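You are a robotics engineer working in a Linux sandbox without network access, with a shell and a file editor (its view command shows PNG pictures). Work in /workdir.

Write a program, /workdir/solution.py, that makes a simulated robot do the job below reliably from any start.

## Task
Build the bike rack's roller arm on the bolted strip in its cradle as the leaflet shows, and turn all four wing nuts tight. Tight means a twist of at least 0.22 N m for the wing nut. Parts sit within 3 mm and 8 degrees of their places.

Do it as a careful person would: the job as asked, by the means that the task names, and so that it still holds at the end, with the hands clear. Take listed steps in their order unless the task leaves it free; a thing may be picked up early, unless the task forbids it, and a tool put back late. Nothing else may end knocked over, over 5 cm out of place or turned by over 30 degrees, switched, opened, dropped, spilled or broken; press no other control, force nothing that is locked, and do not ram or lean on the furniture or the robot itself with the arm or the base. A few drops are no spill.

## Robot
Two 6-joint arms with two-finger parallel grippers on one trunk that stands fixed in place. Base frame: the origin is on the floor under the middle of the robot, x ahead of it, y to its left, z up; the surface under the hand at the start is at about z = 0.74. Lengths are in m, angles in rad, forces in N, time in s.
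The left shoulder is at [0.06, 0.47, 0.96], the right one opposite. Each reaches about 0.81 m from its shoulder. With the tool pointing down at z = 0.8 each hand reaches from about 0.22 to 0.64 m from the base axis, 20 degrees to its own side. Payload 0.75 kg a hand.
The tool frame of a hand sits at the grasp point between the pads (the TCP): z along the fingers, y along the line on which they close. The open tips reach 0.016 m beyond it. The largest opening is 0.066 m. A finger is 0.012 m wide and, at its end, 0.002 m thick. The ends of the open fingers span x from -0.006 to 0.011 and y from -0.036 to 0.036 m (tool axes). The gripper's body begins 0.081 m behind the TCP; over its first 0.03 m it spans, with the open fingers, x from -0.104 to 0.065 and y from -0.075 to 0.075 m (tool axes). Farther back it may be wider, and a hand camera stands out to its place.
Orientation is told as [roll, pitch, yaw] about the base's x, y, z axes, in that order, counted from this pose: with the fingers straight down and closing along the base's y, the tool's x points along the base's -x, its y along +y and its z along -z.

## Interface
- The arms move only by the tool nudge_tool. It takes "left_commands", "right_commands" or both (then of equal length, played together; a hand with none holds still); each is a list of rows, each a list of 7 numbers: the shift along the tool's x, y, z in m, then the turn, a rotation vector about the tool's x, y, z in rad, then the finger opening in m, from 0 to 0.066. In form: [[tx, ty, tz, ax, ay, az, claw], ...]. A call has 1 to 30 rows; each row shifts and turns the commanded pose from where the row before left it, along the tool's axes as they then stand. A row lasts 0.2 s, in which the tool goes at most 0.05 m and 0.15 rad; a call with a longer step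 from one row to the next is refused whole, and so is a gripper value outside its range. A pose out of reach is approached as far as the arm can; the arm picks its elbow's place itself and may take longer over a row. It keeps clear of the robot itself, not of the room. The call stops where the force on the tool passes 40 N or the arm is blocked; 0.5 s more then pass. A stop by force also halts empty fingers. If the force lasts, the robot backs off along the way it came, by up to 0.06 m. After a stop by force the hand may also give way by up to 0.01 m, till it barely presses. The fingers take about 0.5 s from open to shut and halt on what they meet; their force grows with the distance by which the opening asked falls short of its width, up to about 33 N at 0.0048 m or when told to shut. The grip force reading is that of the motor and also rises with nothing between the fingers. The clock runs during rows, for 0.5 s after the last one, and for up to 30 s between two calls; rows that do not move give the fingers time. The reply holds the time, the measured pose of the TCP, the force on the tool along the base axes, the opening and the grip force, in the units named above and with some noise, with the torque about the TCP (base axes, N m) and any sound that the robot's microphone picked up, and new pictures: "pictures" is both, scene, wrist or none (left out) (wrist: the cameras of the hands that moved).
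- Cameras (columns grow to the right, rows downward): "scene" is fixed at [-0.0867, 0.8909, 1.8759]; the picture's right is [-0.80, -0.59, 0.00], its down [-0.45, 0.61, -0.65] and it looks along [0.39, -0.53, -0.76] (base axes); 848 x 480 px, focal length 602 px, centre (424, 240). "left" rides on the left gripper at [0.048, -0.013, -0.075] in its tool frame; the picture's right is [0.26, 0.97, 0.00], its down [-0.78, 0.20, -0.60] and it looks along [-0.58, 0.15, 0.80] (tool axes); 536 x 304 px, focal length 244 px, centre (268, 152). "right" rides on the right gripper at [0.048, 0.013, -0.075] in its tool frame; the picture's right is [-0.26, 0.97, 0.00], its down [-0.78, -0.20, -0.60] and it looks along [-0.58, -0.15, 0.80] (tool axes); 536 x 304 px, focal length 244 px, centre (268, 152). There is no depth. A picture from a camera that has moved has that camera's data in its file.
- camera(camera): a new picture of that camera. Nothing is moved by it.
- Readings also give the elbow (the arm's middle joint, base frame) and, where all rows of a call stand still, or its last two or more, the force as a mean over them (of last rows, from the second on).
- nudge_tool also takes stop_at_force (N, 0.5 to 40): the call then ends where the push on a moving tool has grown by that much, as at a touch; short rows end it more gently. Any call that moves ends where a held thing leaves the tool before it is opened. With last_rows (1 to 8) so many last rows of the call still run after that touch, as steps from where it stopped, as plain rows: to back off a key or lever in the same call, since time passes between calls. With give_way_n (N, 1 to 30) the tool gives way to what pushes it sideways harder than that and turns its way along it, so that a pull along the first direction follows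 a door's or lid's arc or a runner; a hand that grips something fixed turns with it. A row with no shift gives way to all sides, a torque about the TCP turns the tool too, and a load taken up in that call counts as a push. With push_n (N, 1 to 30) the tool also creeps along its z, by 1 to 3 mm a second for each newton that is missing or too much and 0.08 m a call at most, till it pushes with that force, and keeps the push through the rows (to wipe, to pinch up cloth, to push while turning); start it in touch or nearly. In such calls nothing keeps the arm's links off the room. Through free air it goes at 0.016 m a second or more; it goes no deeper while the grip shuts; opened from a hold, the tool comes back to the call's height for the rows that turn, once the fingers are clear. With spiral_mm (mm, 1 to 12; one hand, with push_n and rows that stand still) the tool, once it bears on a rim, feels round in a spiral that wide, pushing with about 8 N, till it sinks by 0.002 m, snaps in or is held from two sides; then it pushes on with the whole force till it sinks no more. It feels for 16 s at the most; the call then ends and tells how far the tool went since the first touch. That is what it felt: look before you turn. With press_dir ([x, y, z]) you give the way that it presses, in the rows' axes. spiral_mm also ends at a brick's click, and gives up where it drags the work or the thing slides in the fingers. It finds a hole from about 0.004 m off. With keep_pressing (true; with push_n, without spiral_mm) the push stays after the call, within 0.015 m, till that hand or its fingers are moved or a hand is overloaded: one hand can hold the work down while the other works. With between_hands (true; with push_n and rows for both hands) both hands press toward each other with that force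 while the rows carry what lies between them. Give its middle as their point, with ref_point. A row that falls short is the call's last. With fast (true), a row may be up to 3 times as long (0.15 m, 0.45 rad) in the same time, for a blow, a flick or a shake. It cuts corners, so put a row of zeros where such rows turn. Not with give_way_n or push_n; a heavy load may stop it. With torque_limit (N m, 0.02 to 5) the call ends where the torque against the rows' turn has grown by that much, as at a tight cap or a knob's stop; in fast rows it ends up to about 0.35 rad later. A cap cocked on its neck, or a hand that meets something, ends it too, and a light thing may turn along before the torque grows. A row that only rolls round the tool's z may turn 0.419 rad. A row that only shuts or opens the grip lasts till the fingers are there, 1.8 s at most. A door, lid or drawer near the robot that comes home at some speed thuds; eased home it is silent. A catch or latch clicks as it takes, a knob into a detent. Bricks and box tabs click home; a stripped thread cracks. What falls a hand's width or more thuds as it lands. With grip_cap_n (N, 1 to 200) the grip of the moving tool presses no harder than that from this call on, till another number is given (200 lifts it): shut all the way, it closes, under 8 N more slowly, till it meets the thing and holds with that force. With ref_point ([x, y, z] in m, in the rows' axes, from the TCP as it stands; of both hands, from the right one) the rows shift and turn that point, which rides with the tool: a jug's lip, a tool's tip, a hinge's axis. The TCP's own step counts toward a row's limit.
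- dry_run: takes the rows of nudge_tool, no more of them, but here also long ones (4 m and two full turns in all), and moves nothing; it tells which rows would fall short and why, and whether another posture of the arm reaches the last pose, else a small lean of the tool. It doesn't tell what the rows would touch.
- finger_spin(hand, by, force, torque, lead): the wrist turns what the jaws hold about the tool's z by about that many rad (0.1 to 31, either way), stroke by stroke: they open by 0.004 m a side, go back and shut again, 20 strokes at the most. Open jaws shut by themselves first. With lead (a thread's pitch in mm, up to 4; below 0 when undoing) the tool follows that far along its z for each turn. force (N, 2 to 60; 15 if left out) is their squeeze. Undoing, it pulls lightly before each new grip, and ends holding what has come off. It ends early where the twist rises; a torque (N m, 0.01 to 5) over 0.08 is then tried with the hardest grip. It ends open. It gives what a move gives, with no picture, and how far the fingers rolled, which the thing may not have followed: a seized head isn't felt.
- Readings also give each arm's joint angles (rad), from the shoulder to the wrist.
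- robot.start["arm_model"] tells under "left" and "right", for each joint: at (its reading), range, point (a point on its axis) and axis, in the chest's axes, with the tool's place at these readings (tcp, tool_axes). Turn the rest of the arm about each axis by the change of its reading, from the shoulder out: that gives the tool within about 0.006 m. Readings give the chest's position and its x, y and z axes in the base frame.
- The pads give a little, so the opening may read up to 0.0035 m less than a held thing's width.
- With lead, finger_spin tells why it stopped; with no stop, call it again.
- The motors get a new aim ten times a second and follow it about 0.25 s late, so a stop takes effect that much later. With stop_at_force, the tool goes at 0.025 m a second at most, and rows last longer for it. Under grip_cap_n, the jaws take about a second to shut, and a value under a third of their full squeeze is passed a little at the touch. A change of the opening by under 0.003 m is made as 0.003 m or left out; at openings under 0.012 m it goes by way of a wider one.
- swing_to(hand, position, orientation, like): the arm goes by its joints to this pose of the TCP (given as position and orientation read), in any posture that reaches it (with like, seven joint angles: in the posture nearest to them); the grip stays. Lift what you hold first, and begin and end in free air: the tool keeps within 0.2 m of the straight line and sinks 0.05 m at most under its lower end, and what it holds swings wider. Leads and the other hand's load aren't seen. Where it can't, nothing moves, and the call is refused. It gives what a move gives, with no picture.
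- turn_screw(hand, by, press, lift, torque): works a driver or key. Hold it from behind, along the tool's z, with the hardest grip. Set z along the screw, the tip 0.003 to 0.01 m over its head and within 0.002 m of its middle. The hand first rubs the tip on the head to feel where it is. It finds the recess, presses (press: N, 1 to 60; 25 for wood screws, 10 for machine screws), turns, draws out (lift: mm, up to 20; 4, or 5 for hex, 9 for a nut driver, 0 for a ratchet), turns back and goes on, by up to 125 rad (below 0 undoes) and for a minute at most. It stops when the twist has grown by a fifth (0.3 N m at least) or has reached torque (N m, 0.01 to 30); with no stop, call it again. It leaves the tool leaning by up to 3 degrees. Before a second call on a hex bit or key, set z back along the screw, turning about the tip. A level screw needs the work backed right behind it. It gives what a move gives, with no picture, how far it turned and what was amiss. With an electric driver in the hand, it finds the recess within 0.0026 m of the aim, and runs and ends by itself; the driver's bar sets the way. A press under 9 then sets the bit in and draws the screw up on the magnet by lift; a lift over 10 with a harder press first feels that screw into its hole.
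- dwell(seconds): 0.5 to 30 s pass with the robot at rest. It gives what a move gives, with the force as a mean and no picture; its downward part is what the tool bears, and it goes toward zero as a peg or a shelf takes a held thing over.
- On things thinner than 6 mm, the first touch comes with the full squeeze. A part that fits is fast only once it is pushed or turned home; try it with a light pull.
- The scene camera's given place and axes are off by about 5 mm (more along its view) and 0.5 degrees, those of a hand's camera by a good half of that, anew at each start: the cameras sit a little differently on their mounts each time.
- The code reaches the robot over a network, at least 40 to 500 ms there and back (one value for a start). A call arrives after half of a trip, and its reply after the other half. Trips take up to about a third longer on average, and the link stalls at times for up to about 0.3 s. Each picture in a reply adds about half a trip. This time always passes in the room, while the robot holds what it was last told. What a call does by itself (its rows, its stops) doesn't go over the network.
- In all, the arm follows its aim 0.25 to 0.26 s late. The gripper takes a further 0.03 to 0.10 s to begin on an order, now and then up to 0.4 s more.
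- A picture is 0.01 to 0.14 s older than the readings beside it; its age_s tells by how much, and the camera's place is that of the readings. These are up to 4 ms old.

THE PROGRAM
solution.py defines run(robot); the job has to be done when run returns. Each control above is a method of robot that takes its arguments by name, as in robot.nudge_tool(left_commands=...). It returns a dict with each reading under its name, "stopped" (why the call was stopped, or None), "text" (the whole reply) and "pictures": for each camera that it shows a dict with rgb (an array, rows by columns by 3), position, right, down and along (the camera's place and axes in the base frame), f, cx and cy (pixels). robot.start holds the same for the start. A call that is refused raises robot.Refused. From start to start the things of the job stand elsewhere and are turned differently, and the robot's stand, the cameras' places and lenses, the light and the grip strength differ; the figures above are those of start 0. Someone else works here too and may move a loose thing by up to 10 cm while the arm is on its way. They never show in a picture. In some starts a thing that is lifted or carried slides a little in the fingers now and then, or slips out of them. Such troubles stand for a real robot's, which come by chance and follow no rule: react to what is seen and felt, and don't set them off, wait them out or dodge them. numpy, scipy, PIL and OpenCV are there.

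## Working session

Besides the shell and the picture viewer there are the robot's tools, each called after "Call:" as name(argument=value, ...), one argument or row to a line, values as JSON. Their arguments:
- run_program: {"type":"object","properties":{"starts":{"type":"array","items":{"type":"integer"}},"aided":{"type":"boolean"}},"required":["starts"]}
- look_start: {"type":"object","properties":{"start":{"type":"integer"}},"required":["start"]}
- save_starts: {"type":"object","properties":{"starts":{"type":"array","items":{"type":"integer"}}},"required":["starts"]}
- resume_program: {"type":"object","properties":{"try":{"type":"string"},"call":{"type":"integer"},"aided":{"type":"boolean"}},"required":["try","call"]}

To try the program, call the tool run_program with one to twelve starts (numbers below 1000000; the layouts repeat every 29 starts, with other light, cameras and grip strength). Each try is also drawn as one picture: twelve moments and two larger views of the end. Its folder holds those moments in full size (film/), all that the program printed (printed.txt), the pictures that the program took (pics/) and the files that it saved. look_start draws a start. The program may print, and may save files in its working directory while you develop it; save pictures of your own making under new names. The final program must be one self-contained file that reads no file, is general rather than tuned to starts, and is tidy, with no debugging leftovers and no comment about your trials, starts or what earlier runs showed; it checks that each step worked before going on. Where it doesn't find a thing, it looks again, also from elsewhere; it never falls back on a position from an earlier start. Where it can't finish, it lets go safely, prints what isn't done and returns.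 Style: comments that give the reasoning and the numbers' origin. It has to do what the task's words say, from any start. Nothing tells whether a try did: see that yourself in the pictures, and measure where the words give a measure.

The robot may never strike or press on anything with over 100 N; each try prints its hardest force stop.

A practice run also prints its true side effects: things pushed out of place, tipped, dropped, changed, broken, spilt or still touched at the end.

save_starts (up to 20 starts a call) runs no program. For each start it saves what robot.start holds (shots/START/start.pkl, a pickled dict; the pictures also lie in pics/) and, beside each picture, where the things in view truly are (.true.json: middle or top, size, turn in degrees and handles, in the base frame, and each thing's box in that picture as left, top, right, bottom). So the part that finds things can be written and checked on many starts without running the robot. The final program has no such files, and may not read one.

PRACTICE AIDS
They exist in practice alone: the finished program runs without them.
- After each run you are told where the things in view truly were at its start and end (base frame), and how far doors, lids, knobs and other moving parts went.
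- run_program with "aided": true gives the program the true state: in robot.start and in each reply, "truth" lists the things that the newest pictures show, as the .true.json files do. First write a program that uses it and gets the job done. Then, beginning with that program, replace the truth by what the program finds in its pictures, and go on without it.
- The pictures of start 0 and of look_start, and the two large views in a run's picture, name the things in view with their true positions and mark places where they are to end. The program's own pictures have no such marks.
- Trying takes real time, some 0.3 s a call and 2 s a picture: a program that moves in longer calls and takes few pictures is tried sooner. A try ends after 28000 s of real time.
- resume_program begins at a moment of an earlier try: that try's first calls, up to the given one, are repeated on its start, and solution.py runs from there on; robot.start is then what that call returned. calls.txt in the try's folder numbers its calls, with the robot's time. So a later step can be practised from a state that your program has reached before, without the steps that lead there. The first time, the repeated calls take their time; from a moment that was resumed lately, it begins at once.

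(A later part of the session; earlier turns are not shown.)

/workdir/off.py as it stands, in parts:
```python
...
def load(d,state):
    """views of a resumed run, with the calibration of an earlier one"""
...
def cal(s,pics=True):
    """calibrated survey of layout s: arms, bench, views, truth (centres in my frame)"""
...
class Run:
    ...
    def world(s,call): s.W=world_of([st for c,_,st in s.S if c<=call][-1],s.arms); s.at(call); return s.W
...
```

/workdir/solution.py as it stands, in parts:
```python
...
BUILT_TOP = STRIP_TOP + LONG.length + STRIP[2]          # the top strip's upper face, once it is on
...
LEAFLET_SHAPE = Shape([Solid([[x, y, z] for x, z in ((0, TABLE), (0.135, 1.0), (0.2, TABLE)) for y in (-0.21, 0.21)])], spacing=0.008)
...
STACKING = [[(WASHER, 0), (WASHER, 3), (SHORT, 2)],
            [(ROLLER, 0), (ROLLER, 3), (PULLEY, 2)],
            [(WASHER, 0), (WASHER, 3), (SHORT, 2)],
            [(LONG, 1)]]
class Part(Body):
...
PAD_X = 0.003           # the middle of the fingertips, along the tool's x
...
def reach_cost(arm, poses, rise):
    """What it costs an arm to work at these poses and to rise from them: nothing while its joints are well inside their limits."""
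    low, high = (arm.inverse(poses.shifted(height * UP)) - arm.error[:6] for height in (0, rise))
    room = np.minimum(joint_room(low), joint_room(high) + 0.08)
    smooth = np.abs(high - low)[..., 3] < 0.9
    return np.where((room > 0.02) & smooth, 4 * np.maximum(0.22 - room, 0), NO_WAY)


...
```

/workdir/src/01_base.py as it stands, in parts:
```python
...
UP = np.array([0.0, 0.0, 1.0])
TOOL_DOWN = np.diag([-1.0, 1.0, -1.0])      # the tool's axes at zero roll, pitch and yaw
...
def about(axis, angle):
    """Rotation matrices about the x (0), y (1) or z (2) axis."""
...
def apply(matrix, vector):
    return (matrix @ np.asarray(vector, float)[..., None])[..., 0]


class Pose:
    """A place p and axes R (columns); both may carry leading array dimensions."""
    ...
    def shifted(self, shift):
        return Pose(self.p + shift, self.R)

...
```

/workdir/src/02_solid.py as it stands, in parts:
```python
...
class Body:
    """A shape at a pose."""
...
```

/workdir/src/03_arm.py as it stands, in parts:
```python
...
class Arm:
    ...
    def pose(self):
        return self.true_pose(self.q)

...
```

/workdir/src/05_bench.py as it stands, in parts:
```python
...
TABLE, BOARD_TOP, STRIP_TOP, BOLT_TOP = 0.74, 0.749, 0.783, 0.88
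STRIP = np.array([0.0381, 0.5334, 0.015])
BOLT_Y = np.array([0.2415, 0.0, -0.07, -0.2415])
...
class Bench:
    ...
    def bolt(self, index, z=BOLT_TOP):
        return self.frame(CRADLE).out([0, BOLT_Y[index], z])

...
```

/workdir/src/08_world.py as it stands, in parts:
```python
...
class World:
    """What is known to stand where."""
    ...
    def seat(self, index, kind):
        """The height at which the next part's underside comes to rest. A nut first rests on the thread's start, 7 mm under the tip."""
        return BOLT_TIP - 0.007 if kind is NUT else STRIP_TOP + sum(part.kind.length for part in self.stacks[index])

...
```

```bash
cd /workdir; cat src/05_bench.py src/10_find.py
```

```text
# ---------------------------------------------------------------- the bench and the calibration

# Sizes as measured in pictures. Heights count from a table at 0.74; its true height goes into the
# calibration. Each fixture has its own axes, y along the strips.
TABLE, BOARD_TOP, STRIP_TOP, BOLT_TOP = 0.74, 0.749, 0.783, 0.88
STRIP = np.array([0.0381, 0.5334, 0.015])
BOLT_Y = np.array([0.2415, 0.0, -0.07, -0.2415])
CRADLE, SPARE, LEFT_BOARD, RIGHT_BOARD = range(4)          # SPARE: the top strip on its rest
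PEGS = np.array([[x, y, 0.763] for x in (-0.105, -0.035, 0.035, 0.105) for y in (-0.033, 0.033)])


def block(fixture, kind, x, y, size_x, size_y, foot, top):
    return fixture, kind, np.array([x, y, (foot + top) / 2]), np.array([size_x, size_y, top - foot]) / 2


BLOCKS = ([block(CRADLE, "strip", 0, 0, *STRIP[:2], 0.768, STRIP_TOP),
           block(CRADLE, "plate", 0, 0, 0.075, 0.58, TABLE, 0.76),
           block(SPARE, "strip", 0, 0, *STRIP[:2], 0.761, 0.776),
           block(SPARE, "stop", 0, 0, 0.05, 0.3, TABLE, 0.746),
           block(LEFT_BOARD, "plate", 0, 0, 0.28, 0.125, TABLE, BOARD_TOP),
           block(RIGHT_BOARD, "plate", 0, 0, 0.28, 0.125, TABLE, BOARD_TOP)]
          + [block(CRADLE, "stop", 0, y, 0.05, 0.016, 0.76, 0.78) for y in (-0.276, 0.276)]
          + [block(CRADLE, "stop", x, y, 0.014, 0.05, 0.76, 0.78) for x in (-0.027, 0.027) for y in (-0.165, 0.165)]
          + [block(SPARE, "stop", 0, y, 0.044, 0.02, 0.746, 0.761) for y in (-0.135, 0.135)]
          + [block(CRADLE, "bolt", 0, y, 0.008, 0.008, STRIP_TOP, BOLT_TOP) for y in BOLT_Y])
PLAY_SIZE = np.array([0.002, 0.002, 0.002, 0.0006, 0.0006, 0.0008])


def rim(half, spacing):
    """Points round a box's top, with the level normal that points outward."""
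    points, normals = [], []
    for k in (0, 1):
        count = max(2, int(2 * half[1 - k] / spacing))
        for side in (-1, 1):
            normal = side * np.eye(3)[k]
            along = ((np.arange(count) + 0.5) / count * 2 - 1)[:, None] * np.eye(3)[1 - k]
            points.append((normal + along + UP) * half)
            normals.append(np.tile(normal, (count, 1)))
    return np.vstack(points), np.vstack(normals)


def find_edges(view, image, points, normals, alongs, reach, fingers=False):
    """Seeks, within `reach` pixels across each model edge, where the image falls fastest on the way out.
    Gives the pixels found, the picture's normals there, and the steps relative to the bright side (0: not seen)."""
    uv = view.project(points)
    tangent = unit(view.project(points + 1e-4 * alongs) - uv)
    across = tangent[:, ::-1] * [1, -1]
    across *= np.sign(dot(view.project(points + 1e-4 * normals) - uv, across))[:, None]
    offsets = np.arange(-reach - 1, reach + 1.01, 0.5)
    line = uv[:, None] + across[:, None] * offsets[:, None]
    profile = sum(sample(image, line + k * tangent[:, None]) for k in (-1, 0, 1))
    fall = (profile[:, :-4] - profile[:, 4:]) / (np.abs(profile).max(1, keepdims=True) + 3)
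    best = fall.argmax(1)
    inner = np.clip(best, 1, fall.shape[1] - 2)
    a, b, c = (fall[np.arange(len(fall)), inner + k] for k in (-1, 0, 1))
    offset = offsets[inner + 2] + 0.25 * np.clip((a - c) / (a - 2 * b + c - 1e-9), -1, 1)
    seen = (best == inner) & (fingers | (sample(view.free, line).min(1) > 0.99))
    return uv + across * offset[:, None], across, b * seen


def fit_mount(arm, views):
    """Sets the camera's place on its mount so that the fingertips appear where the pictures show them.
    Gives these six numbers and their information matrix."""
    for reach in (12, 6, 2):
        found = []
        for view in views:
            view.update()
            local, normal, along = fingertip_lines(view.width)
            uv, across, step = find_edges(view, -blur(view.rgb[..., 1], 0.7), view.tool.out(local),
                                          normal @ view.tool.R.T, along @ view.tool.R.T, reach, fingers=True)
            found.append(np.c_[local, uv, across][step > 0.15])
        found = np.vstack(found)

        def misses(mount):
            error = np.r_[arm.error[:13], mount]
            pixels = dot(views[0].project(found[:, :3], arm.true_mount(error)) - found[:, 3:5], found[:, 5:])
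            return np.r_[pixels / 0.25, mount / ERROR_SIZE[13:] * len(views) ** 0.5]

        fit = least_squares(misses, arm.error[13:], loss="soft_l1", x_scale=ERROR_SIZE[13:])
        arm.error[13:] = fit.x
    # All views show the same fingers, so together they count as one picture.
    return fit.x, fit.jac.T @ fit.jac / len(views)


def best_rectangle(evidence, step, size, yaws):
    """The place (in cells) and yaw at which a rectangle holds the most evidence, with the least just outside."""
    reach = int((norm(size) / 2 + 0.02) / step)
    cells = np.stack(np.meshgrid(*[np.arange(-reach, reach + 1) * step] * 2, indexing="ij"), -1)
    best = (-np.inf, None, None)
    for yaw in yaws:
        beyond = (np.abs(cells @ about(2, yaw)[:2, :2]) - np.array(size) / 2).max(-1)
        kernel = np.where(beyond < 0, 1.0, np.where(beyond < 0.016, -0.7, 0.0)).astype(np.float32)
        score = cv2.filter2D(evidence, -1, kernel / (beyond < 0).sum(), borderType=cv2.BORDER_CONSTANT)
        if score.max() > best[0]:
            best = (score.max(), np.array(np.unravel_index(score.argmax(), score.shape)), yaw)
    return best


class Bench:
    """Where the fixtures stand, found together with the arms' errors from the fixtures' edges."""

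    def __init__(self, arms):
        self.arms = arms
        self.places = np.zeros((4, 3))                  # x, y and yaw of each fixture
        self.bleed = np.zeros((len(arms), 2))           # pixels by which pale and slate edges seem to lie outward
        self.blocks = list(BLOCKS)
        self.mounts = {}                                # each arm's camera mount as the fingertips tell it

    def frame(self, fixture):
        x, y, yaw = self.places[fixture]
        return Pose((x, y, 0), about(2, yaw))

    def bolt(self, index, z=BOLT_TOP):
        return self.frame(CRADLE).out([0, BOLT_Y[index], z])

    def first_hit(self, eye, points):
        """The share of the way from the eye to each point at which a fixture is met (inf: none)."""
        hit = np.full(len(points), np.inf)
        for fixture, _, centre, half in self.blocks:
            frame = self.frame(fixture)
            start = frame.into(eye) - centre
            way = frame.into(points) - centre - start + 1e-12
            a, b = (-half - start) / way, (half - start) / way
            enter, leave = np.minimum(a, b).max(1), np.maximum(a, b).min(1)
            hit = np.where((enter < leave) & (enter > 0), np.minimum(hit, enter), hit)
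        return hit

    def edges(self, view, reach, fixtures):
        """Measures the strips' tops against their darker ground, and the slate plates' outlines against the table."""
        found = []
        eye = view.camera.p
        for fixture, kind, centre, half in self.blocks:
            if fixture not in fixtures or kind not in ("strip", "plate"):
                continue
            frame = self.frame(fixture)
            local, normal = rim(half, 0.005)
            local, normal = local + centre, normal @ frame.R.T
            if kind == "plate":             # where its side faces the camera, the outline is the plate's foot
                local[dot(eye - frame.out(local), normal) > 0, 2] = TABLE
            points = frame.out(local)
            clear = (self.first_hit(eye, points + 0.002 * normal) > (0.995 if kind == "strip" else 1.0)) \
                & (self.first_hit(eye, points) > 0.995) & (norm(points - eye) < 0.6)
            if kind == "plate":
                ground = eye + (points + 0.002 * normal - eye) * ((TABLE - eye[2]) / (points[:, 2:] - eye[2]))
                clear &= self.first_hit(eye, ground) > 1
            if not clear.any():
                continue
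            local, normal, points = local[clear], normal[clear], points[clear]
            image = blur(view.rgb[..., 2], 0.7) if kind == "strip" else -blur(view.rgb[..., 0], 0.7)
            uv, across, step = find_edges(view, image, points, normal, np.cross(normal, UP), reach)
            inside, outside = uv - 2.5 * across, uv + 2.5 * across
            if kind == "strip":
                good = sample(view.light, inside) > sample(view.light, outside) + 0.1
                good &= sample(view.blue, inside) > 0.15
            else:
                good = (sample(view.blue, inside) > 0.35) & (sample(view.blue, outside) < 0.35)
            good &= step > 0.08
            count = good.sum()
            found.append(np.c_[np.full(count, fixture), np.full(count, kind == "plate"), local[good], uv[good], across[good]])
        return np.vstack(found) if found else np.zeros((0, 9))

    def misfit(self, view, edges):
        """Each edge's error in pixels, and its slopes against the view's play and the shared unknowns."""
        fixture, slate = edges[:, 0].astype(int), edges[:, 1].astype(int)
        arm, index, count = view.arm, self.arms.index(view.arm), len(ERROR_SIZE)
        lever = apply(about(2, self.places[fixture, 2]), edges[:, 2:5])
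        points = lever + self.places[fixture] * [1, 1, 0]
        across, local = edges[:, 7:], view.camera.into(points)
        error = dot(view.project(points) - edges[:, 5:7], across) + self.bleed[index, slate]
        slope = (np.c_[across, -dot(across, local[:, :2]) / local[:, 2]] * view.f / local[:, 2:]) @ view.camera.R.T
        by_play = -np.c_[np.cross(points - view.tool.p, slope), slope]
        trial = arm.error + np.vstack([np.zeros(count), 1e-6 * np.eye(count)])
        cameras = arm.true_pose(view.q, trial) @ arm.true_mount(trial)
        twist = np.c_[turn_vector(cameras.R[1:] @ cameras.R[0].T), cameras.p[1:] - cameras.p[0]] / 1e-6
        shared = np.zeros((len(edges), len(self.arms) * (count + 2) + 12))
        rows, first = np.arange(len(edges)), index * (count + 2)
        shared[:, first:first + count] = -np.c_[np.cross(points - view.camera.p, slope), slope] @ twist.T
        shared[rows, first + count + slate] = 1
        for k, column in enumerate([slope[:, 0], slope[:, 1], np.cross(lever, slope)[:, 2]]):
            shared[rows, 3 * fixture + k - 12] = column
        return error, by_play, shared

    def adjust(self, views, reaches, fixtures=range(4), arms=True, moved=range(4)):
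        """Robust least squares over the edges, sought anew within each reach. It fits each view's play,
        the places of the fixtures in `moved` and, with `arms`, the arms' errors. Gives the share of edges that fit."""
        count = len(ERROR_SIZE)
        prior = np.r_[np.tile(np.r_[ERROR_SIZE, 0.5, 0.5], len(self.arms)), np.tile([0.05, 0.05, 0.2], 4)] ** -2.0
        free = np.r_[np.full(len(prior) - 12, arms), np.repeat([k in moved for k in range(4)], 3)]
        for reach in reaches:
            found = [self.edges(view, reach, fixtures) for view in views]
            for _ in range(3):
                now = np.r_[np.c_[[arm.error for arm in self.arms], self.bleed].ravel(), np.zeros(12)]
                matrix, pull, kept, errors = np.diag(prior), -prior * now, [], []
                for arm, (mount, information) in self.mounts.items():
                    part = self.arms.index(arm) * (count + 2) + np.arange(13, 19)
                    matrix[np.ix_(part, part)] = information
                    pull[part] = information @ (mount - arm.error[13:])
                for view, edges in zip(views, found):
                    error, by_play, shared = self.misfit(view, edges)
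                    # Neighbouring edge points err alike, so each counts as no better than 0.8 pixel.
                    scale = max(0.5, reach / 4)
                    weight = 1 / (1 + (error / scale) ** 2) / max(0.8, scale) ** 2
                    own = np.linalg.inv(by_play.T * weight @ by_play + np.diag(PLAY_SIZE ** -2))
                    own_pull = -by_play.T @ (weight * error) - view.play / PLAY_SIZE ** 2
                    link = shared.T * weight @ by_play
                    matrix += shared.T * weight @ shared - link @ own @ link.T
                    pull += -shared.T @ (weight * error) - link @ own @ own_pull
                    kept.append((own, own_pull, link))
                    errors.append(error)
                step = np.zeros(len(prior))
                step[free] = np.linalg.solve(matrix[np.ix_(free, free)], pull[free])
                self.places += step[-12:].reshape(4, 3)
                for k, (arm, change) in enumerate(zip(self.arms, step[:-12].reshape(-1, count + 2))):
                    arm.error = arm.error + change[:count]
                    self.bleed[k] += change[count:]
                for view, (own, own_pull, link) in zip(views, kept):
                    view.play = view.play + own @ (own_pull - link.T @ step)
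                    view.update()
        errors = np.concatenate(errors)
        return (np.abs(errors) < 0.8).sum() / max(len(errors), 1)

    @staticmethod
    def rough_wrist(arm, views):
        """A first guess at the wrist's three offsets: those at which all views put the slate plates in one place."""
        grid = np.stack(np.meshgrid(np.arange(0.24, 0.72, 0.008), arm.sign * np.arange(-0.2, 0.7, 0.008), 0.75), -1).reshape(-1, 3)
        for sigma in (8, 3):
            layers = [np.dstack([blur(v.slate() * v.free, sigma) / (blur(v.free, sigma) + 1e-3), v.free]) for v in views]

            def discord(offsets):
                arm.error[3:6] = offsets
                for view in views:
                    view.update()
                value, weight = np.array([sample(layer, v.project(grid)) for v, layer in zip(views, layers)]).T
                mean = (value * weight).sum(1, keepdims=True) / (weight.sum(1, keepdims=True) + 1e-6)
                pairs = weight * (weight.sum(1, keepdims=True) > 1.5)
                return (pairs * (value - mean) ** 2).sum() / ((pairs * value ** 2).sum() + 1e-6)

            start = arm.error[3:6].copy()
            discord(minimize(discord, start, method="Nelder-Mead",
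                             options=dict(initial_simplex=start + sigma / 160 * np.eye(4, 3), xatol=1e-3, fatol=1e-4)).x)

    def locate(self, views):
        """Finds the fixtures in a map of the table pieced together from the views."""
        step, corner = 0.004, np.array([0.15, -0.85])
        cells = np.stack(np.meshgrid(np.arange(180), np.arange(425), indexing="ij"), -1) * step + corner

        def mosaic(tint, z):
            points = np.dstack([cells, np.full(cells.shape[:2], z)])
            total = weights = 0
            for view in views:
                uv = view.project(points)
                weight = sample(view.free, uv) * (0.4 / norm(points - view.camera.p)) ** 4
                total, weights = total + weight * sample(tint(view), uv), weights + weight
            return (total / (weights + 0.02)).astype(np.float32)

        def take(evidence, size, yaws):
            score, cell, yaw = best_rectangle(evidence, step, size, yaws)
            if score < 0.2:
                raise Trouble("a strip or a peg board is not to be seen")
            place = np.r_[cell * step + corner, yaw]
            return place, (np.abs((cells - place[:2]) @ about(2, yaw)[:2, :2]) - np.array(size) / 2).max(-1)

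        pale, slate = mosaic(View.pale, 0.78), mosaic(View.slate, 0.75)
        pale[np.abs(cells[..., 1]) > 0.62] = 0          # both hands have to reach the strips
        strips = []
        for _ in range(2):
            place, beyond = take(pale, STRIP[:2], np.arange(-0.4, 0.41, 0.015))
            strips.append((slate[(beyond > 0) & (beyond < 0.02)].mean(), place, beyond))
            pale[beyond < 0.015] = 0
        strips.sort(key=lambda strip: -strip[0])        # the bolted strip has its cradle all round it
        for fixture, (_, place, beyond) in zip((CRADLE, SPARE), strips):
            self.places[fixture] = place
            slate[beyond < 0.025] = 0
        for fixture, side in ((LEFT_BOARD, 1), (RIGHT_BOARD, -1)):
            own_side = side * (cells[..., 1] - self.places[CRADLE, 1]) > 0.1
            self.places[fixture] = take(slate * own_side, (0.28, 0.125), np.arange(-0.6, 0.61, 0.03))[0]


# ---------------------------------------------------------------- finding things

def evidence(view, kind):
    """How much each pixel looks like this kind of part. The limits are those of the parts' tints against the
    table's in many pictures: nylon and steel are grey, plywood is striped, the roller yellower, the pulley red."""
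    if kind is PULLEY:
        return ramp(-view.green, 0.1, 0.25)
    if kind is ROLLER:
        return ramp(view.green, 0.003, 0.022) * ramp(-view.blue, -0.3, -0.18)
    texture = blur(norm(np.dstack(np.gradient(np.log(blur(view.rgb, 0.5).mean(2) + 6)))), 1.5)
    busy = ramp(texture / np.percentile(texture[view.free > 0], 30), 1.9, 4.8)
    if kind is WASHER:
        return ramp(view.light, 0.1, 0.35) * ramp(view.blue, 0.38, 0.5) * ramp(-view.blue, -0.85, -0.75)
    if kind is NUT:
        return np.maximum(busy, ramp(view.light, 0.1, 0.35)) * ramp(view.blue, 0.2, 0.4) * ramp(-view.blue, -0.85, -0.74)
    return busy * ramp(-view.blue, -0.5, -0.38) * ramp(view.green, -0.08, -0.04)


def interior(kind):
    """Points that fill a part, short of its faces."""
    points = np.random.default_rng(0).uniform(-1, 1, (6000, 3)) * np.abs(kind.shape.corners).max(0)
    return points[np.min([solid.gap(points) for solid in kind.shape.solids], 0) < -0.0008][:60]


INTERIORS = {kind: interior(kind) for kind in GRASPS}


def guesses(kind, foot):
    """The poses in which a part may be met over a point of a board or of the table."""
    yaws = about(2, np.arange(12) * np.pi / 6)
    turns = [yaws[0]]
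    if kind is NUT:     # upright; on the side of its hub and one wing; on both wing tips; with these down over a board's edge
        turns = [*yaws[:6]] + [yaw @ about(1, tilt) @ about(2, roll) for yaw in yaws
                               for tilt, roll in ((np.pi / 2, -0.33), (np.pi / 2, 0.33), (2.04, 0), (2.4, 0))]
    if kind in (SHORT, PULLEY):         # leaning on a peg or on a board's edge
        turns += [yaw @ about(1, 0.35) for yaw in yaws[::2]]
    if kind in (SHORT, ROLLER, LONG):
        turns += [yaw @ about(0, np.pi / 2) for yaw in yaws[:6]]
    poses = [resting(kind, foot, turned) for turned in turns]
    return poses + [poses[0].shifted(0.008 * UP)] * (kind in (WASHER, PULLEY))          # on a peg's collar


class Search:
    """Finds loose parts in some views: first by their colours, where all views agree, then by their edges."""

    def __init__(self, world, views):
        self.world, self.views = world, views
        self.evidence = functools.cache(lambda view, kind: evidence(view, kind).astype(np.float32))
        fixed = [body for body in world.bodies() if body not in world.boards + world.loose]
        self.open = {}
        for view in views:
            covered = np.any([view.covers(body) for body in fixed], 0)
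            # The boards' own edges and pegs would pass for parts.
            plates, pegs = (np.any([view.outline(board.pose.out(solid.corners)) for board in world.boards
                                    for solid in BOARD_SHAPE.solids[which]], 0) for which in (slice(1), slice(1, None)))
            doubtful = (grown(plates, 3) & grown(~plates, 3)) | grown(pegs, 1)
            self.open[view] = view.free * ~grown(covered, 3) * np.where(doubtful, 0.1, 1).astype(np.float32)

    def agreement(self, kind, points, views):
        """The mean evidence for points; near views count most, and what few views see counts less."""
        total = weights = 0
        for view in views:
            uv = view.project(points)
            weight = sample(self.open[view], uv) * np.minimum((0.33 / norm(points - view.camera.p)) ** 3, 1.5)
            total, weights = total + weight * sample(self.evidence(view, kind), uv), weights + weight
        return total / (weights + 0.15)

    def spots(self, kind, middle, reach):
        """Places that may hold such a part, the likeliest first."""
        step = 0.004
        cells = np.stack(np.meshgrid(*[np.arange(-r, r, step) for r in reach], 0.0, indexing="ij"), -1)[:, :, 0] + [*middle[:2], 0]
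        height = 0.753 if kind is NUT else 0.757 if kind.length < 0.02 else 0.762
        score = blur(self.agreement(kind, cells + height * UP, self.views), 0.2 * kind.width / step)
        # The table begins 0.25 m in front of the cradle; what lies on the floor beyond it is of no account.
        score[self.world.cradle.pose.into(cells)[..., 0] < -0.235] = 0
        peaks = (score > 0.2) & (score >= cv2.dilate(score, np.ones((7, 7), np.uint8)))
        return cells[peaks][np.argsort(-score[peaks])] + height * UP

    def nearest(self, point, count=5):
        seen = [view for view in self.views if sample(self.open[view], view.project(point + 0.01 * CORNERS)).mean() > 0.5]
        return sorted(seen, key=lambda view: norm(view.camera.p - point))[:count]

    def judge(self, kind, fit, views):
        """From 0 to 1: edges along the contour, the right colour inside, and resting on something."""
        colour = self.agreement(kind, fit.pose.out(INTERIORS[kind]), views).mean()
        skin = fit.pose.out(kind.skin)
        under = (skin[:, 2] - self.world.floor(skin)).min()
        return fit.share * ramp(colour, 0.15, 0.65) ** 0.5 * (1 - 0.5 * ramp(-under, 0.002, 0.008) - 0.5 * ramp(under, 0.009, 0.02))

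    def part_at(self, kind, spot, others):
        """The part of this kind that best explains the views round a spot."""
        views = self.nearest(spot)
        if not views:
            return None
        foot = np.r_[spot[:2], self.world.floor(spot)]
        shifts = np.array([[x, y, 0] for x in np.linspace(-1, 1, 9) for y in np.linspace(-1, 1, 9)]) * 0.45 * kind.shape.radius
        starts = []
        for pose in guesses(kind, foot):
            fill = self.agreement(kind, pose.out(INTERIORS[kind]) + shifts[:, None], views).mean(1)
            starts.append((fill.max(), pose.shifted(shifts[fill.argmax()])))
        starts.sort(key=lambda start: -start[0])
        unsure = [slide(0.004), slide(0.002, [UP]), twist(0.16), twist(0.12, np.eye(3)[:2])]
        fits = [Fit(Part(kind, pose), views, unsure, others, 1000, 1) for _, pose in starts[:30 if kind is NUT else 7]]
        fits.sort(key=lambda fit: -self.judge(kind, fit, views))
        fits = [Fit(Part(kind, fit.pose), views, [0.6 * way for way in unsure], others, 500, 2) for fit in fits[:4]]
        best = max(fits, key=lambda fit: self.judge(kind, fit, views))
        part = Part(kind, best.pose)
        part.score, part.views = self.judge(kind, best, views), views
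        return part

    def parts(self, wanted, middle, reach, known=()):
        """Up to the wanted number of each kind. Those that are easiest to tell come first; each then hides what is behind it."""
        found = []
        for kinds in ((PULLEY,), (WASHER,), (ROLLER, LONG, SHORT), (NUT,)):
            taken, rivals = list(known) + found, []
            for kind in kinds:
                spots = [spot for spot in self.spots(kind, middle, reach) if all(part.gap(spot[None], 1)[0] > 0.003 for part in taken)]
                rivals += [self.part_at(kind, spot, taken) for spot in spots[:2 * wanted[kind] + 4 if wanted[kind] else 0]]
            for part in sorted(filter(None, rivals), key=lambda part: -part.score):
                inside = part.pose.out(INTERIORS[part.kind])
                apart = all((other.gap(inside, 1) < 0).mean() < 0.1 and norm(other.pose.p - part.pose.p) > 0.015 for other in list(known) + found)
                if part.score > 0.3 and apart and sum(other.kind is part.kind for other in found) < wanted[part.kind]:
                    found.append(part)
        return found


def find_leaflet(world, views):
    """The leaflet's stand, from its white face against the table in front of it and beside it."""
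    white = [blur(ramp(view.light, 0.1, 0.35) * ramp(view.blue, 0.3, 0.45), 2) for view in views]
    face = [[0.52 * h, y, TABLE + h] for h in (0.012, 0.05, 0.1) for y in np.linspace(-0.2, 0.2, 7)]
    ground = [[-0.012, y, TABLE] for y in np.linspace(-0.2, 0.2, 7)] + [[0.52 * h, y, TABLE + h] for h in (0.012, 0.05, 0.1) for y in (-0.225, 0.225)]

    def contrast(places):
        points = Pose(places * [1, 1, 0], about(2, places[:, 2])).out(face + ground)
        total = weights = 0
        for view, image in zip(views, white):
            uv = view.project(points)
            total, weights = total + sample(image * view.free, uv), weights + sample(view.free, uv)
        mean = total / (weights + 0.3)
        return mean[:, :len(face)].mean(1) - mean[:, len(face):].mean(1)

    place = world.bench.places[CRADLE] + [0.25, 0, 0]
    for span in ([0.15, 0.4, 0.45], [0.03, 0.05, 0.1]):
        places = place + np.stack(np.meshgrid(*[np.linspace(-s, s, 17) for s in span]), -1).reshape(-1, 3)
        score = contrast(places)
        place = places[score.argmax()]
    if score.max() < 0.25:
        raise Trouble("the leaflet is not to be seen")
    return Body(LEAFLET_SHAPE, Pose(place * [1, 1, 0], about(2, place[2])))


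def look_pose(arm, target, facing, distance, tilt, lowest=0.925):
    """A tool pose that shows a point clear of the fingers, which is 19 degrees from the middle of the picture.
    The tool leans outward as far as its reach needs; unless told otherwise, it stays above the bolts."""
    ray = arm.mount.R @ unit([0, -0.336, 1])
    outward = np.cross(unit((target - arm.shoulder) * [1, 1, 0]), UP)
    for lean in np.arange(0, 0.7, 0.05):
        tool = turn(lean * outward) @ about(2, facing) @ about(1, -tilt) @ TOOL_DOWN
        pose = Pose(target - tool @ (distance * ray + arm.mount.p), tool)
        if arm.room(pose) > 0.02 and pose.p[2] > lowest:
            return pose
    return None


def survey(arms):
    """Calibrates both arms on the fixtures, and gives the world with the views that were taken of it."""
    bench, views = Bench(arms), []

    def visit(arm, poses):
        taken = []
        for pose in filter(None, poses):
            arm.swing(pose)
            taken.append(look(arm))
        arm.swing(parking(arm))
        return taken

    for arm in arms:
        arm.swing(parking(arm))
    # Nothing is known yet, so the first looks are from over the leaflet's height. Their many wrist poses tell its offsets apart.
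    for arm in arms:
        own = visit(arm, [Pose((x, arm.sign * y, 1.05), about(2, arm.sign * facing) @ about(1, -tilt) @ TOOL_DOWN)
                          for x, y, facing, tilt in ((0.3, 0.22, 0, 0), (0.42, 0.22, 0, 0), (0.46, 0.42, 0, 0.2),
                                                     (0.33, 0.48, -0.9, 0), (0.45, 0.45, -1.57, 0), (0.4, 0.2, 1.2, 0))])
        bench.mounts[arm] = fit_mount(arm, own)
        bench.rough_wrist(arm, own)
        views += own
    bench.locate(views)
    bench.adjust(views, (10, 6, 3, 2))
    # Closer looks at each peg board and at each half of the cradle, placed from the cradle's middle.
    for arm in arms:
        views += visit(arm, [look_pose(arm, np.r_[bench.places[CRADLE, :2] + (x, arm.sign * y), 0.755], arm.sign * facing, 0.29, tilt)
                             for x, y, facing, tilt in ((-0.165, 0.39, 0, 0), (-0.025, 0.39, 0, 0), (0.115, 0.39, 0, 0),
                                                        (0.05, 0.48, -1.5, 0), (-0.05, 0.27, -1.5, 0), (-0.1, 0.36, 1.0, 0.2),
                                                        (0.02, 0.22, 0, -0.15), (0.03, 0.16, -0.8, 0.1), (0.02, 0.03, -0.4, 0.2))])
    bench.adjust(views, (5, 3, 2))
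    # Only these views show the strips' ends well, so the fixtures are sought once more.
    bench.locate(views)
    if bench.adjust(views, (10, 6, 3, 2)) < 0.8:
        raise Trouble("the pictures do not agree on where the fixtures are")
    world = World(arms, bench)
    world.others.append(find_leaflet(world, views))
    return world, views
```

```bash
cd /workdir; cat off.py d.py b.sh par.sh; cat exp/common_old.py
```

```text
# offline harness: rebuilds arms and views from a log
import pickle,glob,time
for f in sorted(glob.glob('/workdir/src/*.py')): exec(compile(open(f).read(),f,'exec'))
from dev import tile
np.set_printoptions(precision=4,suppress=True,linewidth=190)
class Fake: pass
def replay(d):
    L=pickle.load(open(d+'/log.pkl','rb')); r=Fake(); r.start=L[0][2]
    arms=[Arm(r,s) for s in('left','right')]; V=[]; T={}
    for i,(n,kw,rep) in enumerate(L):
        if 'left_position' in rep:
            for a in arms: a.read(rep)
        for t in rep.get('truth',[]): T[(t['name'],tuple(t['centre']))]=t
        for a in arms:
            if i and a.side in rep.get('pictures',{}):
                v=View(a,rep['pictures'][a.side]); v.call=i; v.truth=rep.get('truth'); V.append(v)
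    return L,arms,V,list(T.values())
def wire(im,v,P,col=(255,0,255),s=1,closed=True):
    if (v.camera.into(P)[:,2]<.01).any(): return
    cv2.polylines(im,[np.round(((v.project(P)+.5)*s-.5)*16).astype(np.int32)],closed,col,1,cv2.LINE_AA,4)
def dots(im,uv,col=(255,0,255),s=1):
    for u in uv: cv2.circle(im,tuple(np.round((u+.5)*s-.5).astype(int)),0,col,-1)
def load(d,state):
    """views of a resumed run, with the calibration of an earlier one"""
    S=pickle.load(open(state+'/state.pkl','rb')); L=pickle.load(open(d+'/log.pkl','rb'))
    r=Fake(); r.start=pickle.load(open('/workdir/shots/%d/start.pkl'%(int(state.split('_start')[1])),'rb'))
    arms=[Arm(r,s) for s in('left','right')]; V=[]
    for a,e in zip(arms,S['errors']): a.error=e
    for i,(n,kw,rep) in enumerate(L):
        if 'left_position' in rep:
            for a in arms: a.read(rep)
        for a in arms:
            if i and a.side in rep.get('pictures',{}):
                v=View(a,rep['pictures'][a.side]); v.call=i; v.truth=rep.get('truth'); V.append(v)
    B=Bench(arms); B.places=S['places']; B.bleed=S['bleed']
    return arms,B,Pose(*S['G']),V
def show(v,bodies,at,half=40,s=4,cols=((255,0,255),(0,255,0),(0,255,255))):
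    c=np.round(v.project(at)).astype(int); M=np.float32([[s,0,-(c[0]-half)*s+(s-1)/2],[0,s,-(c[1]-half)*s+(s-1)/2]])
    im=cv2.warpAffine(np.ascontiguousarray(v.rgb),M,(2*half*s,2*half*s),flags=cv2.INTER_CUBIC)
    for k,b in enumerate(bodies):
        uv=v.project(b.pose.out(b.shape.points[b.shape.contour(b.pose.into(v.camera.p))]))
        for u in uv[sample(v.free,uv)>.5]: cv2.circle(im,tuple(np.round(M@[*u,1]).astype(int)),1 if s>3 else 0,cols[k%len(cols)],-1)
    return np.ascontiguousarray(im[::-1,::-1])
def mm(v): return np.round(np.array(v)*1e3,1)
KINDS={'nylon washer':WASHER,'rack roller':ROLLER,'short spacer':SHORT,'long spacer':LONG,'rope pulley':PULLEY,'wing nut':NUT}
def survey_dir(s): return glob.glob('/workdir/runs/01[789]_start%d'%s)[0]
def cal(s,pics=True):
    """calibrated survey of layout s: arms, bench, views, truth (centres in my frame)"""
    d=survey_dir(s); S=pickle.load(open(d+'/state.pkl','rb')); c='/workdir/cache/%d.pkl'%s
    import os
    if not os.path.exists(c):
        L,arms,V,T=replay(d); B=Bench(arms); B.places=S['places']; B.bleed=S['bleed']
        for a,e in zip(arms,S['errors']): a.error=e
        for v in V: v.update()
        B.adjust(V,(3,2),arms=False,moved=())
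        for a in arms: a.robot=None; a.reply=None
        G=Pose(*S['G'])
        for t in T: t['true']=t['centre']; t['centre']=G.out(t['centre'])
        os.makedirs('/workdir/cache',exist_ok=True)
        pickle.dump(dict(T=T,views=[(v.arm.side,v.width,v.q,v.play,v.rgb,v.f,v.centre) for v in V],start={k:v for k,v in L[0][2].items()}),open(c,'wb'))
    C=pickle.load(open(c,'rb')); r=Fake(); r.start=C['start']; arms=[Arm(r,x) for x in('left','right')]
    for a,e in zip(arms,S['errors']): a.error=e; a.q=a.motors_for(Pose((0.27,0.47*a.sign,1.05),TOOL_DOWN))
    B=Bench(arms); B.places=S['places']; B.bleed=S['bleed']; V=[]
    for side,w,q,play,rgb,f,c in C['views'] if pics else ():
        a=arms[side=='right']; cam=a.forward(q)@a.mount; a.width=w
        v=View(a,dict(position=cam.p,along=cam.z,down=cam.R[:,1],rgb=rgb,f=f,cx=c[0]+.5,cy=c[1]+.5)); v.play=play; v.update(); V.append(v)
    return arms,B,V,C['T']
exec(open('/workdir/exp/common.py').read().replace('def mm','def _mm'))
def dbg(*a,**k): pass
class Run:
    """a logged run: .at(call) sets the arms' readings; .view(call); .world(call)"""
    def __init__(s,name):
        s.d=glob.glob('/workdir/runs/%s*'%name)[0]; s.L=pickle.load(open(s.d+'/log.pkl','rb')); s.D,s.S=pickle.load(open(s.d+'/dbg.pkl','rb'))
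        r=Fake(); r.start=s.L[0][2]
        if 'left' not in r.start.get('pictures',{}) or 'arm_model' not in r.start: r.start=pickle.load(open('/workdir/shots/%s/start.pkl'%s.d.split('_start')[1],'rb'))
        s.arms=[Arm(r,x) for x in('left','right')]
        if s.S: s.world(s.S[0][0])
    def world(s,call): s.W=world_of([st for c,_,st in s.S if c<=call][-1],s.arms); s.at(call); return s.W
    def at(s,c):
        for a in s.arms: a.read(s.L[c][2])
        return [a for a in s.arms if a.side+'_commands' in s.L[c][1]]
    def view(s,c,side=None):
        s.at(c); P=s.L[c][2]['pictures']; side=side or [k for k in P if k!='scene'][0]; v=View(s.arms[side=='right'],P[side]); v.truth=s.L[c][2].get('truth'); v.call=c; return v
    def get(s,tag,lo=0,hi=1e9): return [(c,a,{n:unplain(v) for n,v in k.items()}) for c,t,a,k in s.D if t==tag and lo<=c<=hi]
    def trace(s,lo,hi,ref):
        for c in range(lo,hi+1):
            for a in s.at(c): print(c,a.side[0],mm(a.pose.p-ref),'F',a.force,'T',a.torque,'w',mm(a.width),len(s.L[c][1][a.side+'_commands']),s.L[c][2]['stopped'] or '')
def unplain(v):
    if isinstance(v,(tuple,list)) and len(v)==3 and isinstance(v[0],str) and v[0]=='pose': return Pose(v[1],v[2])
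    return [unplain(x) for x in v] if isinstance(v,list) else v
# d.py run [tags,] [from] [to]
import pickle,sys,glob,numpy as np
from scipy.spatial.transform import Rotation as Ro
np.set_printoptions(precision=1,suppress=True,linewidth=220)
d=glob.glob('/workdir/runs/%s*'%sys.argv[1])[0]; D,S=pickle.load(open(d+'/dbg.pkl','rb'))
tags=sys.argv[2].split(',') if len(sys.argv)>2 and sys.argv[2]!='all' else None
lo=int(sys.argv[3]) if len(sys.argv)>3 else 0; hi=int(sys.argv[4]) if len(sys.argv)>4 else 1e9
isp=lambda v:isinstance(v,(tuple,list)) and len(v)==3 and isinstance(v[0],str) and v[0]=='pose'
A=lambda v,f='%.1f':'['+' '.join(f%x for x in np.ravel(v))+']'
def f(n,v,k):
    if isp(v):
        if n=='now' and 'was' in k: w=k['was']; return A((v[1]-w[1])*1e3)+A(np.degrees(Ro.from_matrix(v[2]@w[2].T).as_rotvec()),'%.0f')
        return A(v[1],'%.3f')+'t%.0f'%np.degrees(np.arccos(np.clip(v[2][2,2],-1,1)))
    if isinstance(v,list): return ' '.join(f(n,x,k) for x in v)
    if v is None or isinstance(v,(str,bool)): return str(v)
    if n in('across','ahead','off','depth','gone','asked','width','expected','height'): return A(np.array(v)*1e3)
    return A(v,'%.2f') if np.ndim(v) else '%.2f'%v if isinstance(v,float) else str(v)
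for c,t,a,k in D:
    if (tags is None or t in tags) and lo<=c<=hi: print(c,t,*[f('',x,{}) for x in a],*[n+'='+f(n,v,k) for n,v in k.items() if n!='was'])
if tags==['state']: print([(c,t) for c,t,_ in S])
#!/bin/bash
cat src/*.py exp/log.py exp/common.py exp/$1.py > solution.py && python3 -m py_compile solution.py && echo built $1
#!/bin/bash
# par.sh script starts... : two processes
export OMP_NUM_THREADS=1 OPENBLAS_NUM_THREADS=1; s=$1; shift; a=(); b=(); i=0
for x in "$@"; do if ((i++%2)); then b+=($x); else a+=($x); fi; done
python3 $s ${a[@]} > /tmp/a.txt 2>&1 & python3 $s ${b[@]} > /tmp/b.txt 2>&1; wait; cat /tmp/a.txt /tmp/b.txt
def look_pose(a,T,head,dist,tilt0,zmin=0.925):
    ray=a.mount.R@unit([0,(70-152)/243.9,1])
    for tilt in np.arange(tilt0,0.9,0.05):
        for extra in np.arange(0,0.7,0.05):
            out=heading(np.arctan2(*(T-a.shoulder)[1::-1]))
            R=turn(np.cross(out,UP)*extra)@about(2,head)@about(1,-tilt)@TOOL_DOWN
            P=Pose(T-dist*R@ray-R@a.mount.p,R)
            if a.room(P)>0.02 and P.p[2]>zmin: return P
        break
def snap(a):
    a.send(a.still(1),pictures='wrist'); return View(a,a.reply['pictures'][a.side])
def park(a): a.swing(Pose((0.25,0.45*a.sign,1.05),TOOL_DOWN))
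def survey(robot,more=True):
    arms=[Arm(robot,s) for s in('left','right')]
    for a in arms: park(a)
    B=Bench(arms); V=[]
    for a in arms:
        s=a.sign; v=[]; a.send(a.still(1))
        for x,y,h,lean in((.3,.22,0,0),(.42,.22,0,0),(.46,.42,0,.2),(.33,.48,-.9,0),(.45,.45,-1.57,0),(.40,.2,1.2,0)):
            a.swing(Pose((x,y*s,1.05),about(2,h*s)@about(1,-lean)@TOOL_DOWN)); v.append(snap(a))
        park(a); B.mounts[a]=fit_mount(a,v); B.rough_wrist(a,v); V+=v
    B.locate(V); B.adjust(V,(10,6,3,2)); xc,yc,_=B.places[0]
    for a in arms if more else ():
        s=a.sign
        W=[((xc-.025+dx,yc+s*.39),0,0) for dx in(-.14,0,.14)]+[((xc+dx,yc+s*dy),-s*1.5,0) for dx,dy in((.05,.48),(-.05,.27))]+[((xc-.1,yc+s*.36),s*1.0,.2),((xc+.02,yc+s*.22),0,-.15),((xc+.03,yc+s*.16),-s*.8,.1),((xc+.02,yc+s*.03),-s*.4,.2)]
        for t,h,tilt in W:
            P=look_pose(a,np.array([*t,.755]),h,0.29,tilt)
            if P is None: continue
            a.swing(P); V.append(snap(a))
        park(a)
    print('fit',round(B.adjust(V,(5,3,2)),2),B.places[0])
    return arms,B,V
def all_truth(robot):
    T={}
    for n,k,r in robot.log:
        for t in r.get('truth',[]): T[(t['name'],tuple(t['centre']))]=t
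    return list(T.values())
def mine(B,T):
    """truth frame -> my frame, from the fixtures"""
    names={'bolted strip':0,'top strip':1,'left peg board':2,'right peg board':3}
    P=np.array([[*t['centre'][:2],*B.places[names[t['name']],:2]] for t in T if t['name'] in names])
    a,b=P[:,:2]-P[:,:2].mean(0),P[:,2:]-P[:,2:].mean(0)
    ang=np.arctan2((a[:,0]*b[:,1]-a[:,1]*b[:,0]).sum(),(a*b).sum()); R=about(2,ang)
    return Pose(np.r_[P[:,2:].mean(0),0]-R@np.r_[P[:,:2].mean(0),0],R)
def save_state(arms,B,V,G=None):
    pickle.dump(dict(places=B.places,bleed=B.bleed,errors=[a.error for a in arms],G=(G.p,G.R) if G else None),open('state.pkl','wb'))
def mm(v): return np.round(np.array(v)*1e3,1)
def restore(robot,path):
    S=pickle.load(open(path,'rb'))
    st=pickle.load(open('/workdir/shots/%s/start.pkl'%path.split('_start')[1].split('/')[0],'rb'))
    now=robot.start; robot.start=st
    arms=[Arm(robot,s) for s in('left','right')]; robot.start=now
    for a,e in zip(arms,S['errors']): a.error=e; a.read(now); a.opening=a.width if a.width>.06 or a.squeeze<3 else 0
    B=Bench(arms); B.places=S['places']; B.bleed=S['bleed']
    return arms,B,Pose(*S['G'])
def near(robot,G,name,p):
    for n,k,r in robot.log[::-1]:
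        c=[t for t in r.get('truth',[]) if t['name']==name and norm((G.out(t['centre'])-p)[:2])<.035]
        if c:
            t=min(c,key=lambda t:norm(G.out(t['centre'])-p)); return G.out(t['centre']),t
    return None,None
def tell(a,tag,ref):
    print(tag,'tcp',mm(a.pose.p-ref),'F',a.force,'w',mm(a.width),a.squeeze,a.reply['stopped'] or '')
def extra(a):
    return [l for l in a.reply['text'].split('\n') if not l.startswith(('left_','right_','time_s','chest'))]
def nut(a,G,b,tag,name='wing nut'):
    snap(a); c,t=near(a.robot,G,name,b)
    if c is None: print(tag,'none'); return
    print(tag,'| part',mm(c-b),'tilt',t['tilt'],'yaw',t['yaw'],'| tcp',mm(a.pose.p-b),'F',a.force,'Tz',a.torque[2],'w',mm(a.width)); return c
def why(a): print('   ',[l[:230] for l in extra(a) if 'joints allow' not in l],a.reply['time_s'])
def fork(a,G,b,lean,strokes,step=.4,limit=.15,depth=.009):
    out=heading(np.arctan2(*(b-a.shoulder)[1::-1]))
    z=turn(np.cross(out,UP)*lean)@-UP
    tip=np.array([.003,0,.016])
    for k in range(strokes):
        c,t=near(a.robot,G,'wing nut',b); yaw=np.radians(t['yaw'])
        C=[axes(z,np.cross(heading(yaw+j*np.pi),UP)) for j in(0,1)]
        at=c+[0,0,-.011+depth]
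        P=[Pose(at-R@[0,0,.016],R) for R in C]; sp=[a.motors_for(p)[5] for p in P]
        j=min((0,1),key=lambda j:sp[j] if sp[j]>-2.85 else 9); P=P[j]
        a.opening=.027; a.line(a.pose.shifted(-.03*a.pose.z)); a.swing(P.shifted(-.025*z)); a.line(P,step=.008); a.settle(P,.001)
        n=int((2.85-a.q[5])/step)
        a.send([[0,0,0,0,0,step,a.opening]]*n,torque_limit=limit); s=a.reply['stopped']
        nut(a,G,b,'stroke %.1f %.1f'%(sp[j],a.q[5]))
        if s: print(s[:100])
        a.send([[0,0,0,0,0,-.3,a.opening]])
```

```bash
cd /workdir; cat > t37.py <<'EOF'
from off import *
import sys
for s in map(int,sys.argv[1:]):
    arms,B,V,T=cal(s,False); W=World(arms,B); world=W
    W.others.append(Body(LEAFLET_SHAPE,Pose(*pickle.load(open('cache/found%d.pkl'%s,'rb'))[1])))
    for kind,i in sum(STACKING,[]): W.stacks[i].append(Part(kind,Pose((*W.bolt(i).p[:2],W.seat(i,kind)+kind.length/2))))
    print(s,B.places[0].round(2),B.places[1].round(2), 'leaf',W.others[1].pose.p.round(2))
    for arm,index in zip(arms,(0,3)):
        inward, along, across, flip = (np.ravel(a) for a in np.meshgrid(
            (-0.012,0.024, 0.04, 0.06, 0.08,0.11,0.14), np.radians(np.arange(-50, 51, 10)), np.radians(np.arange(-40, 41, 5)), (-1, 1)))
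        turned = about(1, across) @ about(0, along) @ about(2, flip * np.pi / 2) @ TOOL_DOWN
        grasps = Pose(np.outer(inward, (0, -arm.sign, 0)) - apply(turned, [PAD_X, 0, 0.008]), turned)
        lying = world.top_strip.pose @ Pose((0, BOLT_Y[index], 0)) @ grasps
        built = world.bolt(index).shifted((BUILT_TOP - STRIP[2] / 2 - BOLT_TOP) * UP) @ grasps
        a=reach_cost(arm, lying, 0.14); a0=reach_cost(arm,lying,0.02); b=reach_cost(arm, built, 0.05)
        f=lambda ok:(np.degrees(np.abs(across[ok])).min().round() if ok.any() else None)
        print('  ',arm.side,'min across: lying',f(a0<9),'lying+rise',f(a<9),'built',f(b<9),'both',f((a0<9)&(b<9)), 'inward>=24:',f((a0<9)&(b<9)&(inward>0)&(inward<.09)))
EOF
python3 t37.py 3 9 10 11 12 15 17 18 19 20 23 25
```

```text
3 [0.52 0.03 0.  ] [0.63 0.07 0.11] leaf [0.74 0.   0.  ]
   left min across: lying 0.0 lying+rise 0.0 built 0.0 both 0.0 inward>=24: 0.0
   right min across: lying 20.0 lying+rise 20.0 built 0.0 both 20.0 inward>=24: 20.0
9 [ 0.51  0.07 -0.01] [ 0.61  0.12 -0.01] leaf [ 0.73  0.13 -0.  ]
   left min across: lying 0.0 lying+rise 0.0 built 0.0 both 0.0 inward>=24: 0.0
   right min across: lying 5.0 lying+rise 5.0 built 0.0 both 5.0 inward>=24: 10.0
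10 [0.53 0.03 0.  ] [0.63 0.07 0.09] leaf [ 0.75 -0.03 -0.  ]
   left min across: lying 0.0 lying+rise 0.0 built 0.0 both 0.0 inward>=24: 0.0
   right min across: lying 20.0 lying+rise 20.0 built 0.0 both 20.0 inward>=24: 20.0
11 [ 0.52 -0.08 -0.01] [ 0.63 -0.08  0.05] leaf [ 0.73 -0.04 -0.  ]
   left min across: lying 0.0 lying+rise 0.0 built 0.0 both 0.0 inward>=24: 5.0
   right min across: lying 0.0 lying+rise 0.0 built 0.0 both 0.0 inward>=24: 0.0
12 [ 0.52  0.08 -0.  ] [0.63 0.09 0.01] leaf [0.74 0.02 0.  ]
   left min across: lying 0.0 lying+rise 0.0 built 0.0 both 0.0 inward>=24: 0.0
   right min across: lying 10.0 lying+rise 10.0 built 0.0 both 10.0 inward>=24: 15.0
15 [ 0.52 -0.07 -0.01] [ 0.62 -0.07  0.  ] leaf [ 0.71 -0.12  0.  ]
   left min across: lying 5.0 lying+rise 5.0 built 0.0 both 5.0 inward>=24: 5.0
   right min across: lying 0.0 lying+rise 0.0 built 0.0 both 0.0 inward>=24: 0.0
17 [ 0.52  0.13 -0.  ] [0.63 0.17 0.1 ] leaf [ 0.75  0.17 -0.  ]
   left min across: lying 0.0 lying+rise 0.0 built 0.0 both 0.0 inward>=24: 0.0
   right min across: lying 35.0 lying+rise 35.0 built 0.0 both 35.0 inward>=24: None
18 [0.53 0.13 0.01] [ 0.63  0.17 -0.03] leaf [0.74 0.05 0.  ]
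   left min across: lying 0.0 lying+rise 0.0 built 0.0 both 0.0 inward>=24: 0.0
   right min across: lying 15.0 lying+rise 15.0 built 0.0 both 15.0 inward>=24: 25.0
19 [ 0.52  0.13 -0.  ] [ 0.63  0.14 -0.01] leaf [ 0.73  0.14 -0.  ]
   left min across: lying 0.0 lying+rise 0.0 built 0.0 both 0.0 inward>=24: 0.0
   right min across: lying 15.0 lying+rise 15.0 built 0.0 both 15.0 inward>=24: 20.0
20 [0.48 0.14 0.01] [ 0.58  0.14 -0.02] leaf [ 0.66  0.21 -0.  ]
   left min across: lying 0.0 lying+rise 0.0 built 0.0 both 0.0 inward>=24: 0.0
   right min across: lying 0.0 lying+rise 0.0 built 0.0 both 0.0 inward>=24: 0.0
23 [ 0.52 -0.07 -0.01] [ 0.62 -0.07  0.05] leaf [ 0.74 -0.01 -0.  ]
   left min across: lying 0.0 lying+rise 0.0 built 0.0 both 0.0 inward>=24: 0.0
   right min across: lying 0.0 lying+rise 0.0 built 0.0 both 0.0 inward>=24: 0.0
25 [0.52 0.03 0.  ] [0.63 0.07 0.02] leaf [0.74 0.02 0.  ]
   left min across: lying 0.0 lying+rise 0.0 built 0.0 both 0.0 inward>=24: 0.0
   right min across: lying 10.0 lying+rise 10.0 built 0.0 both 10.0 inward>=24: 15.0
```

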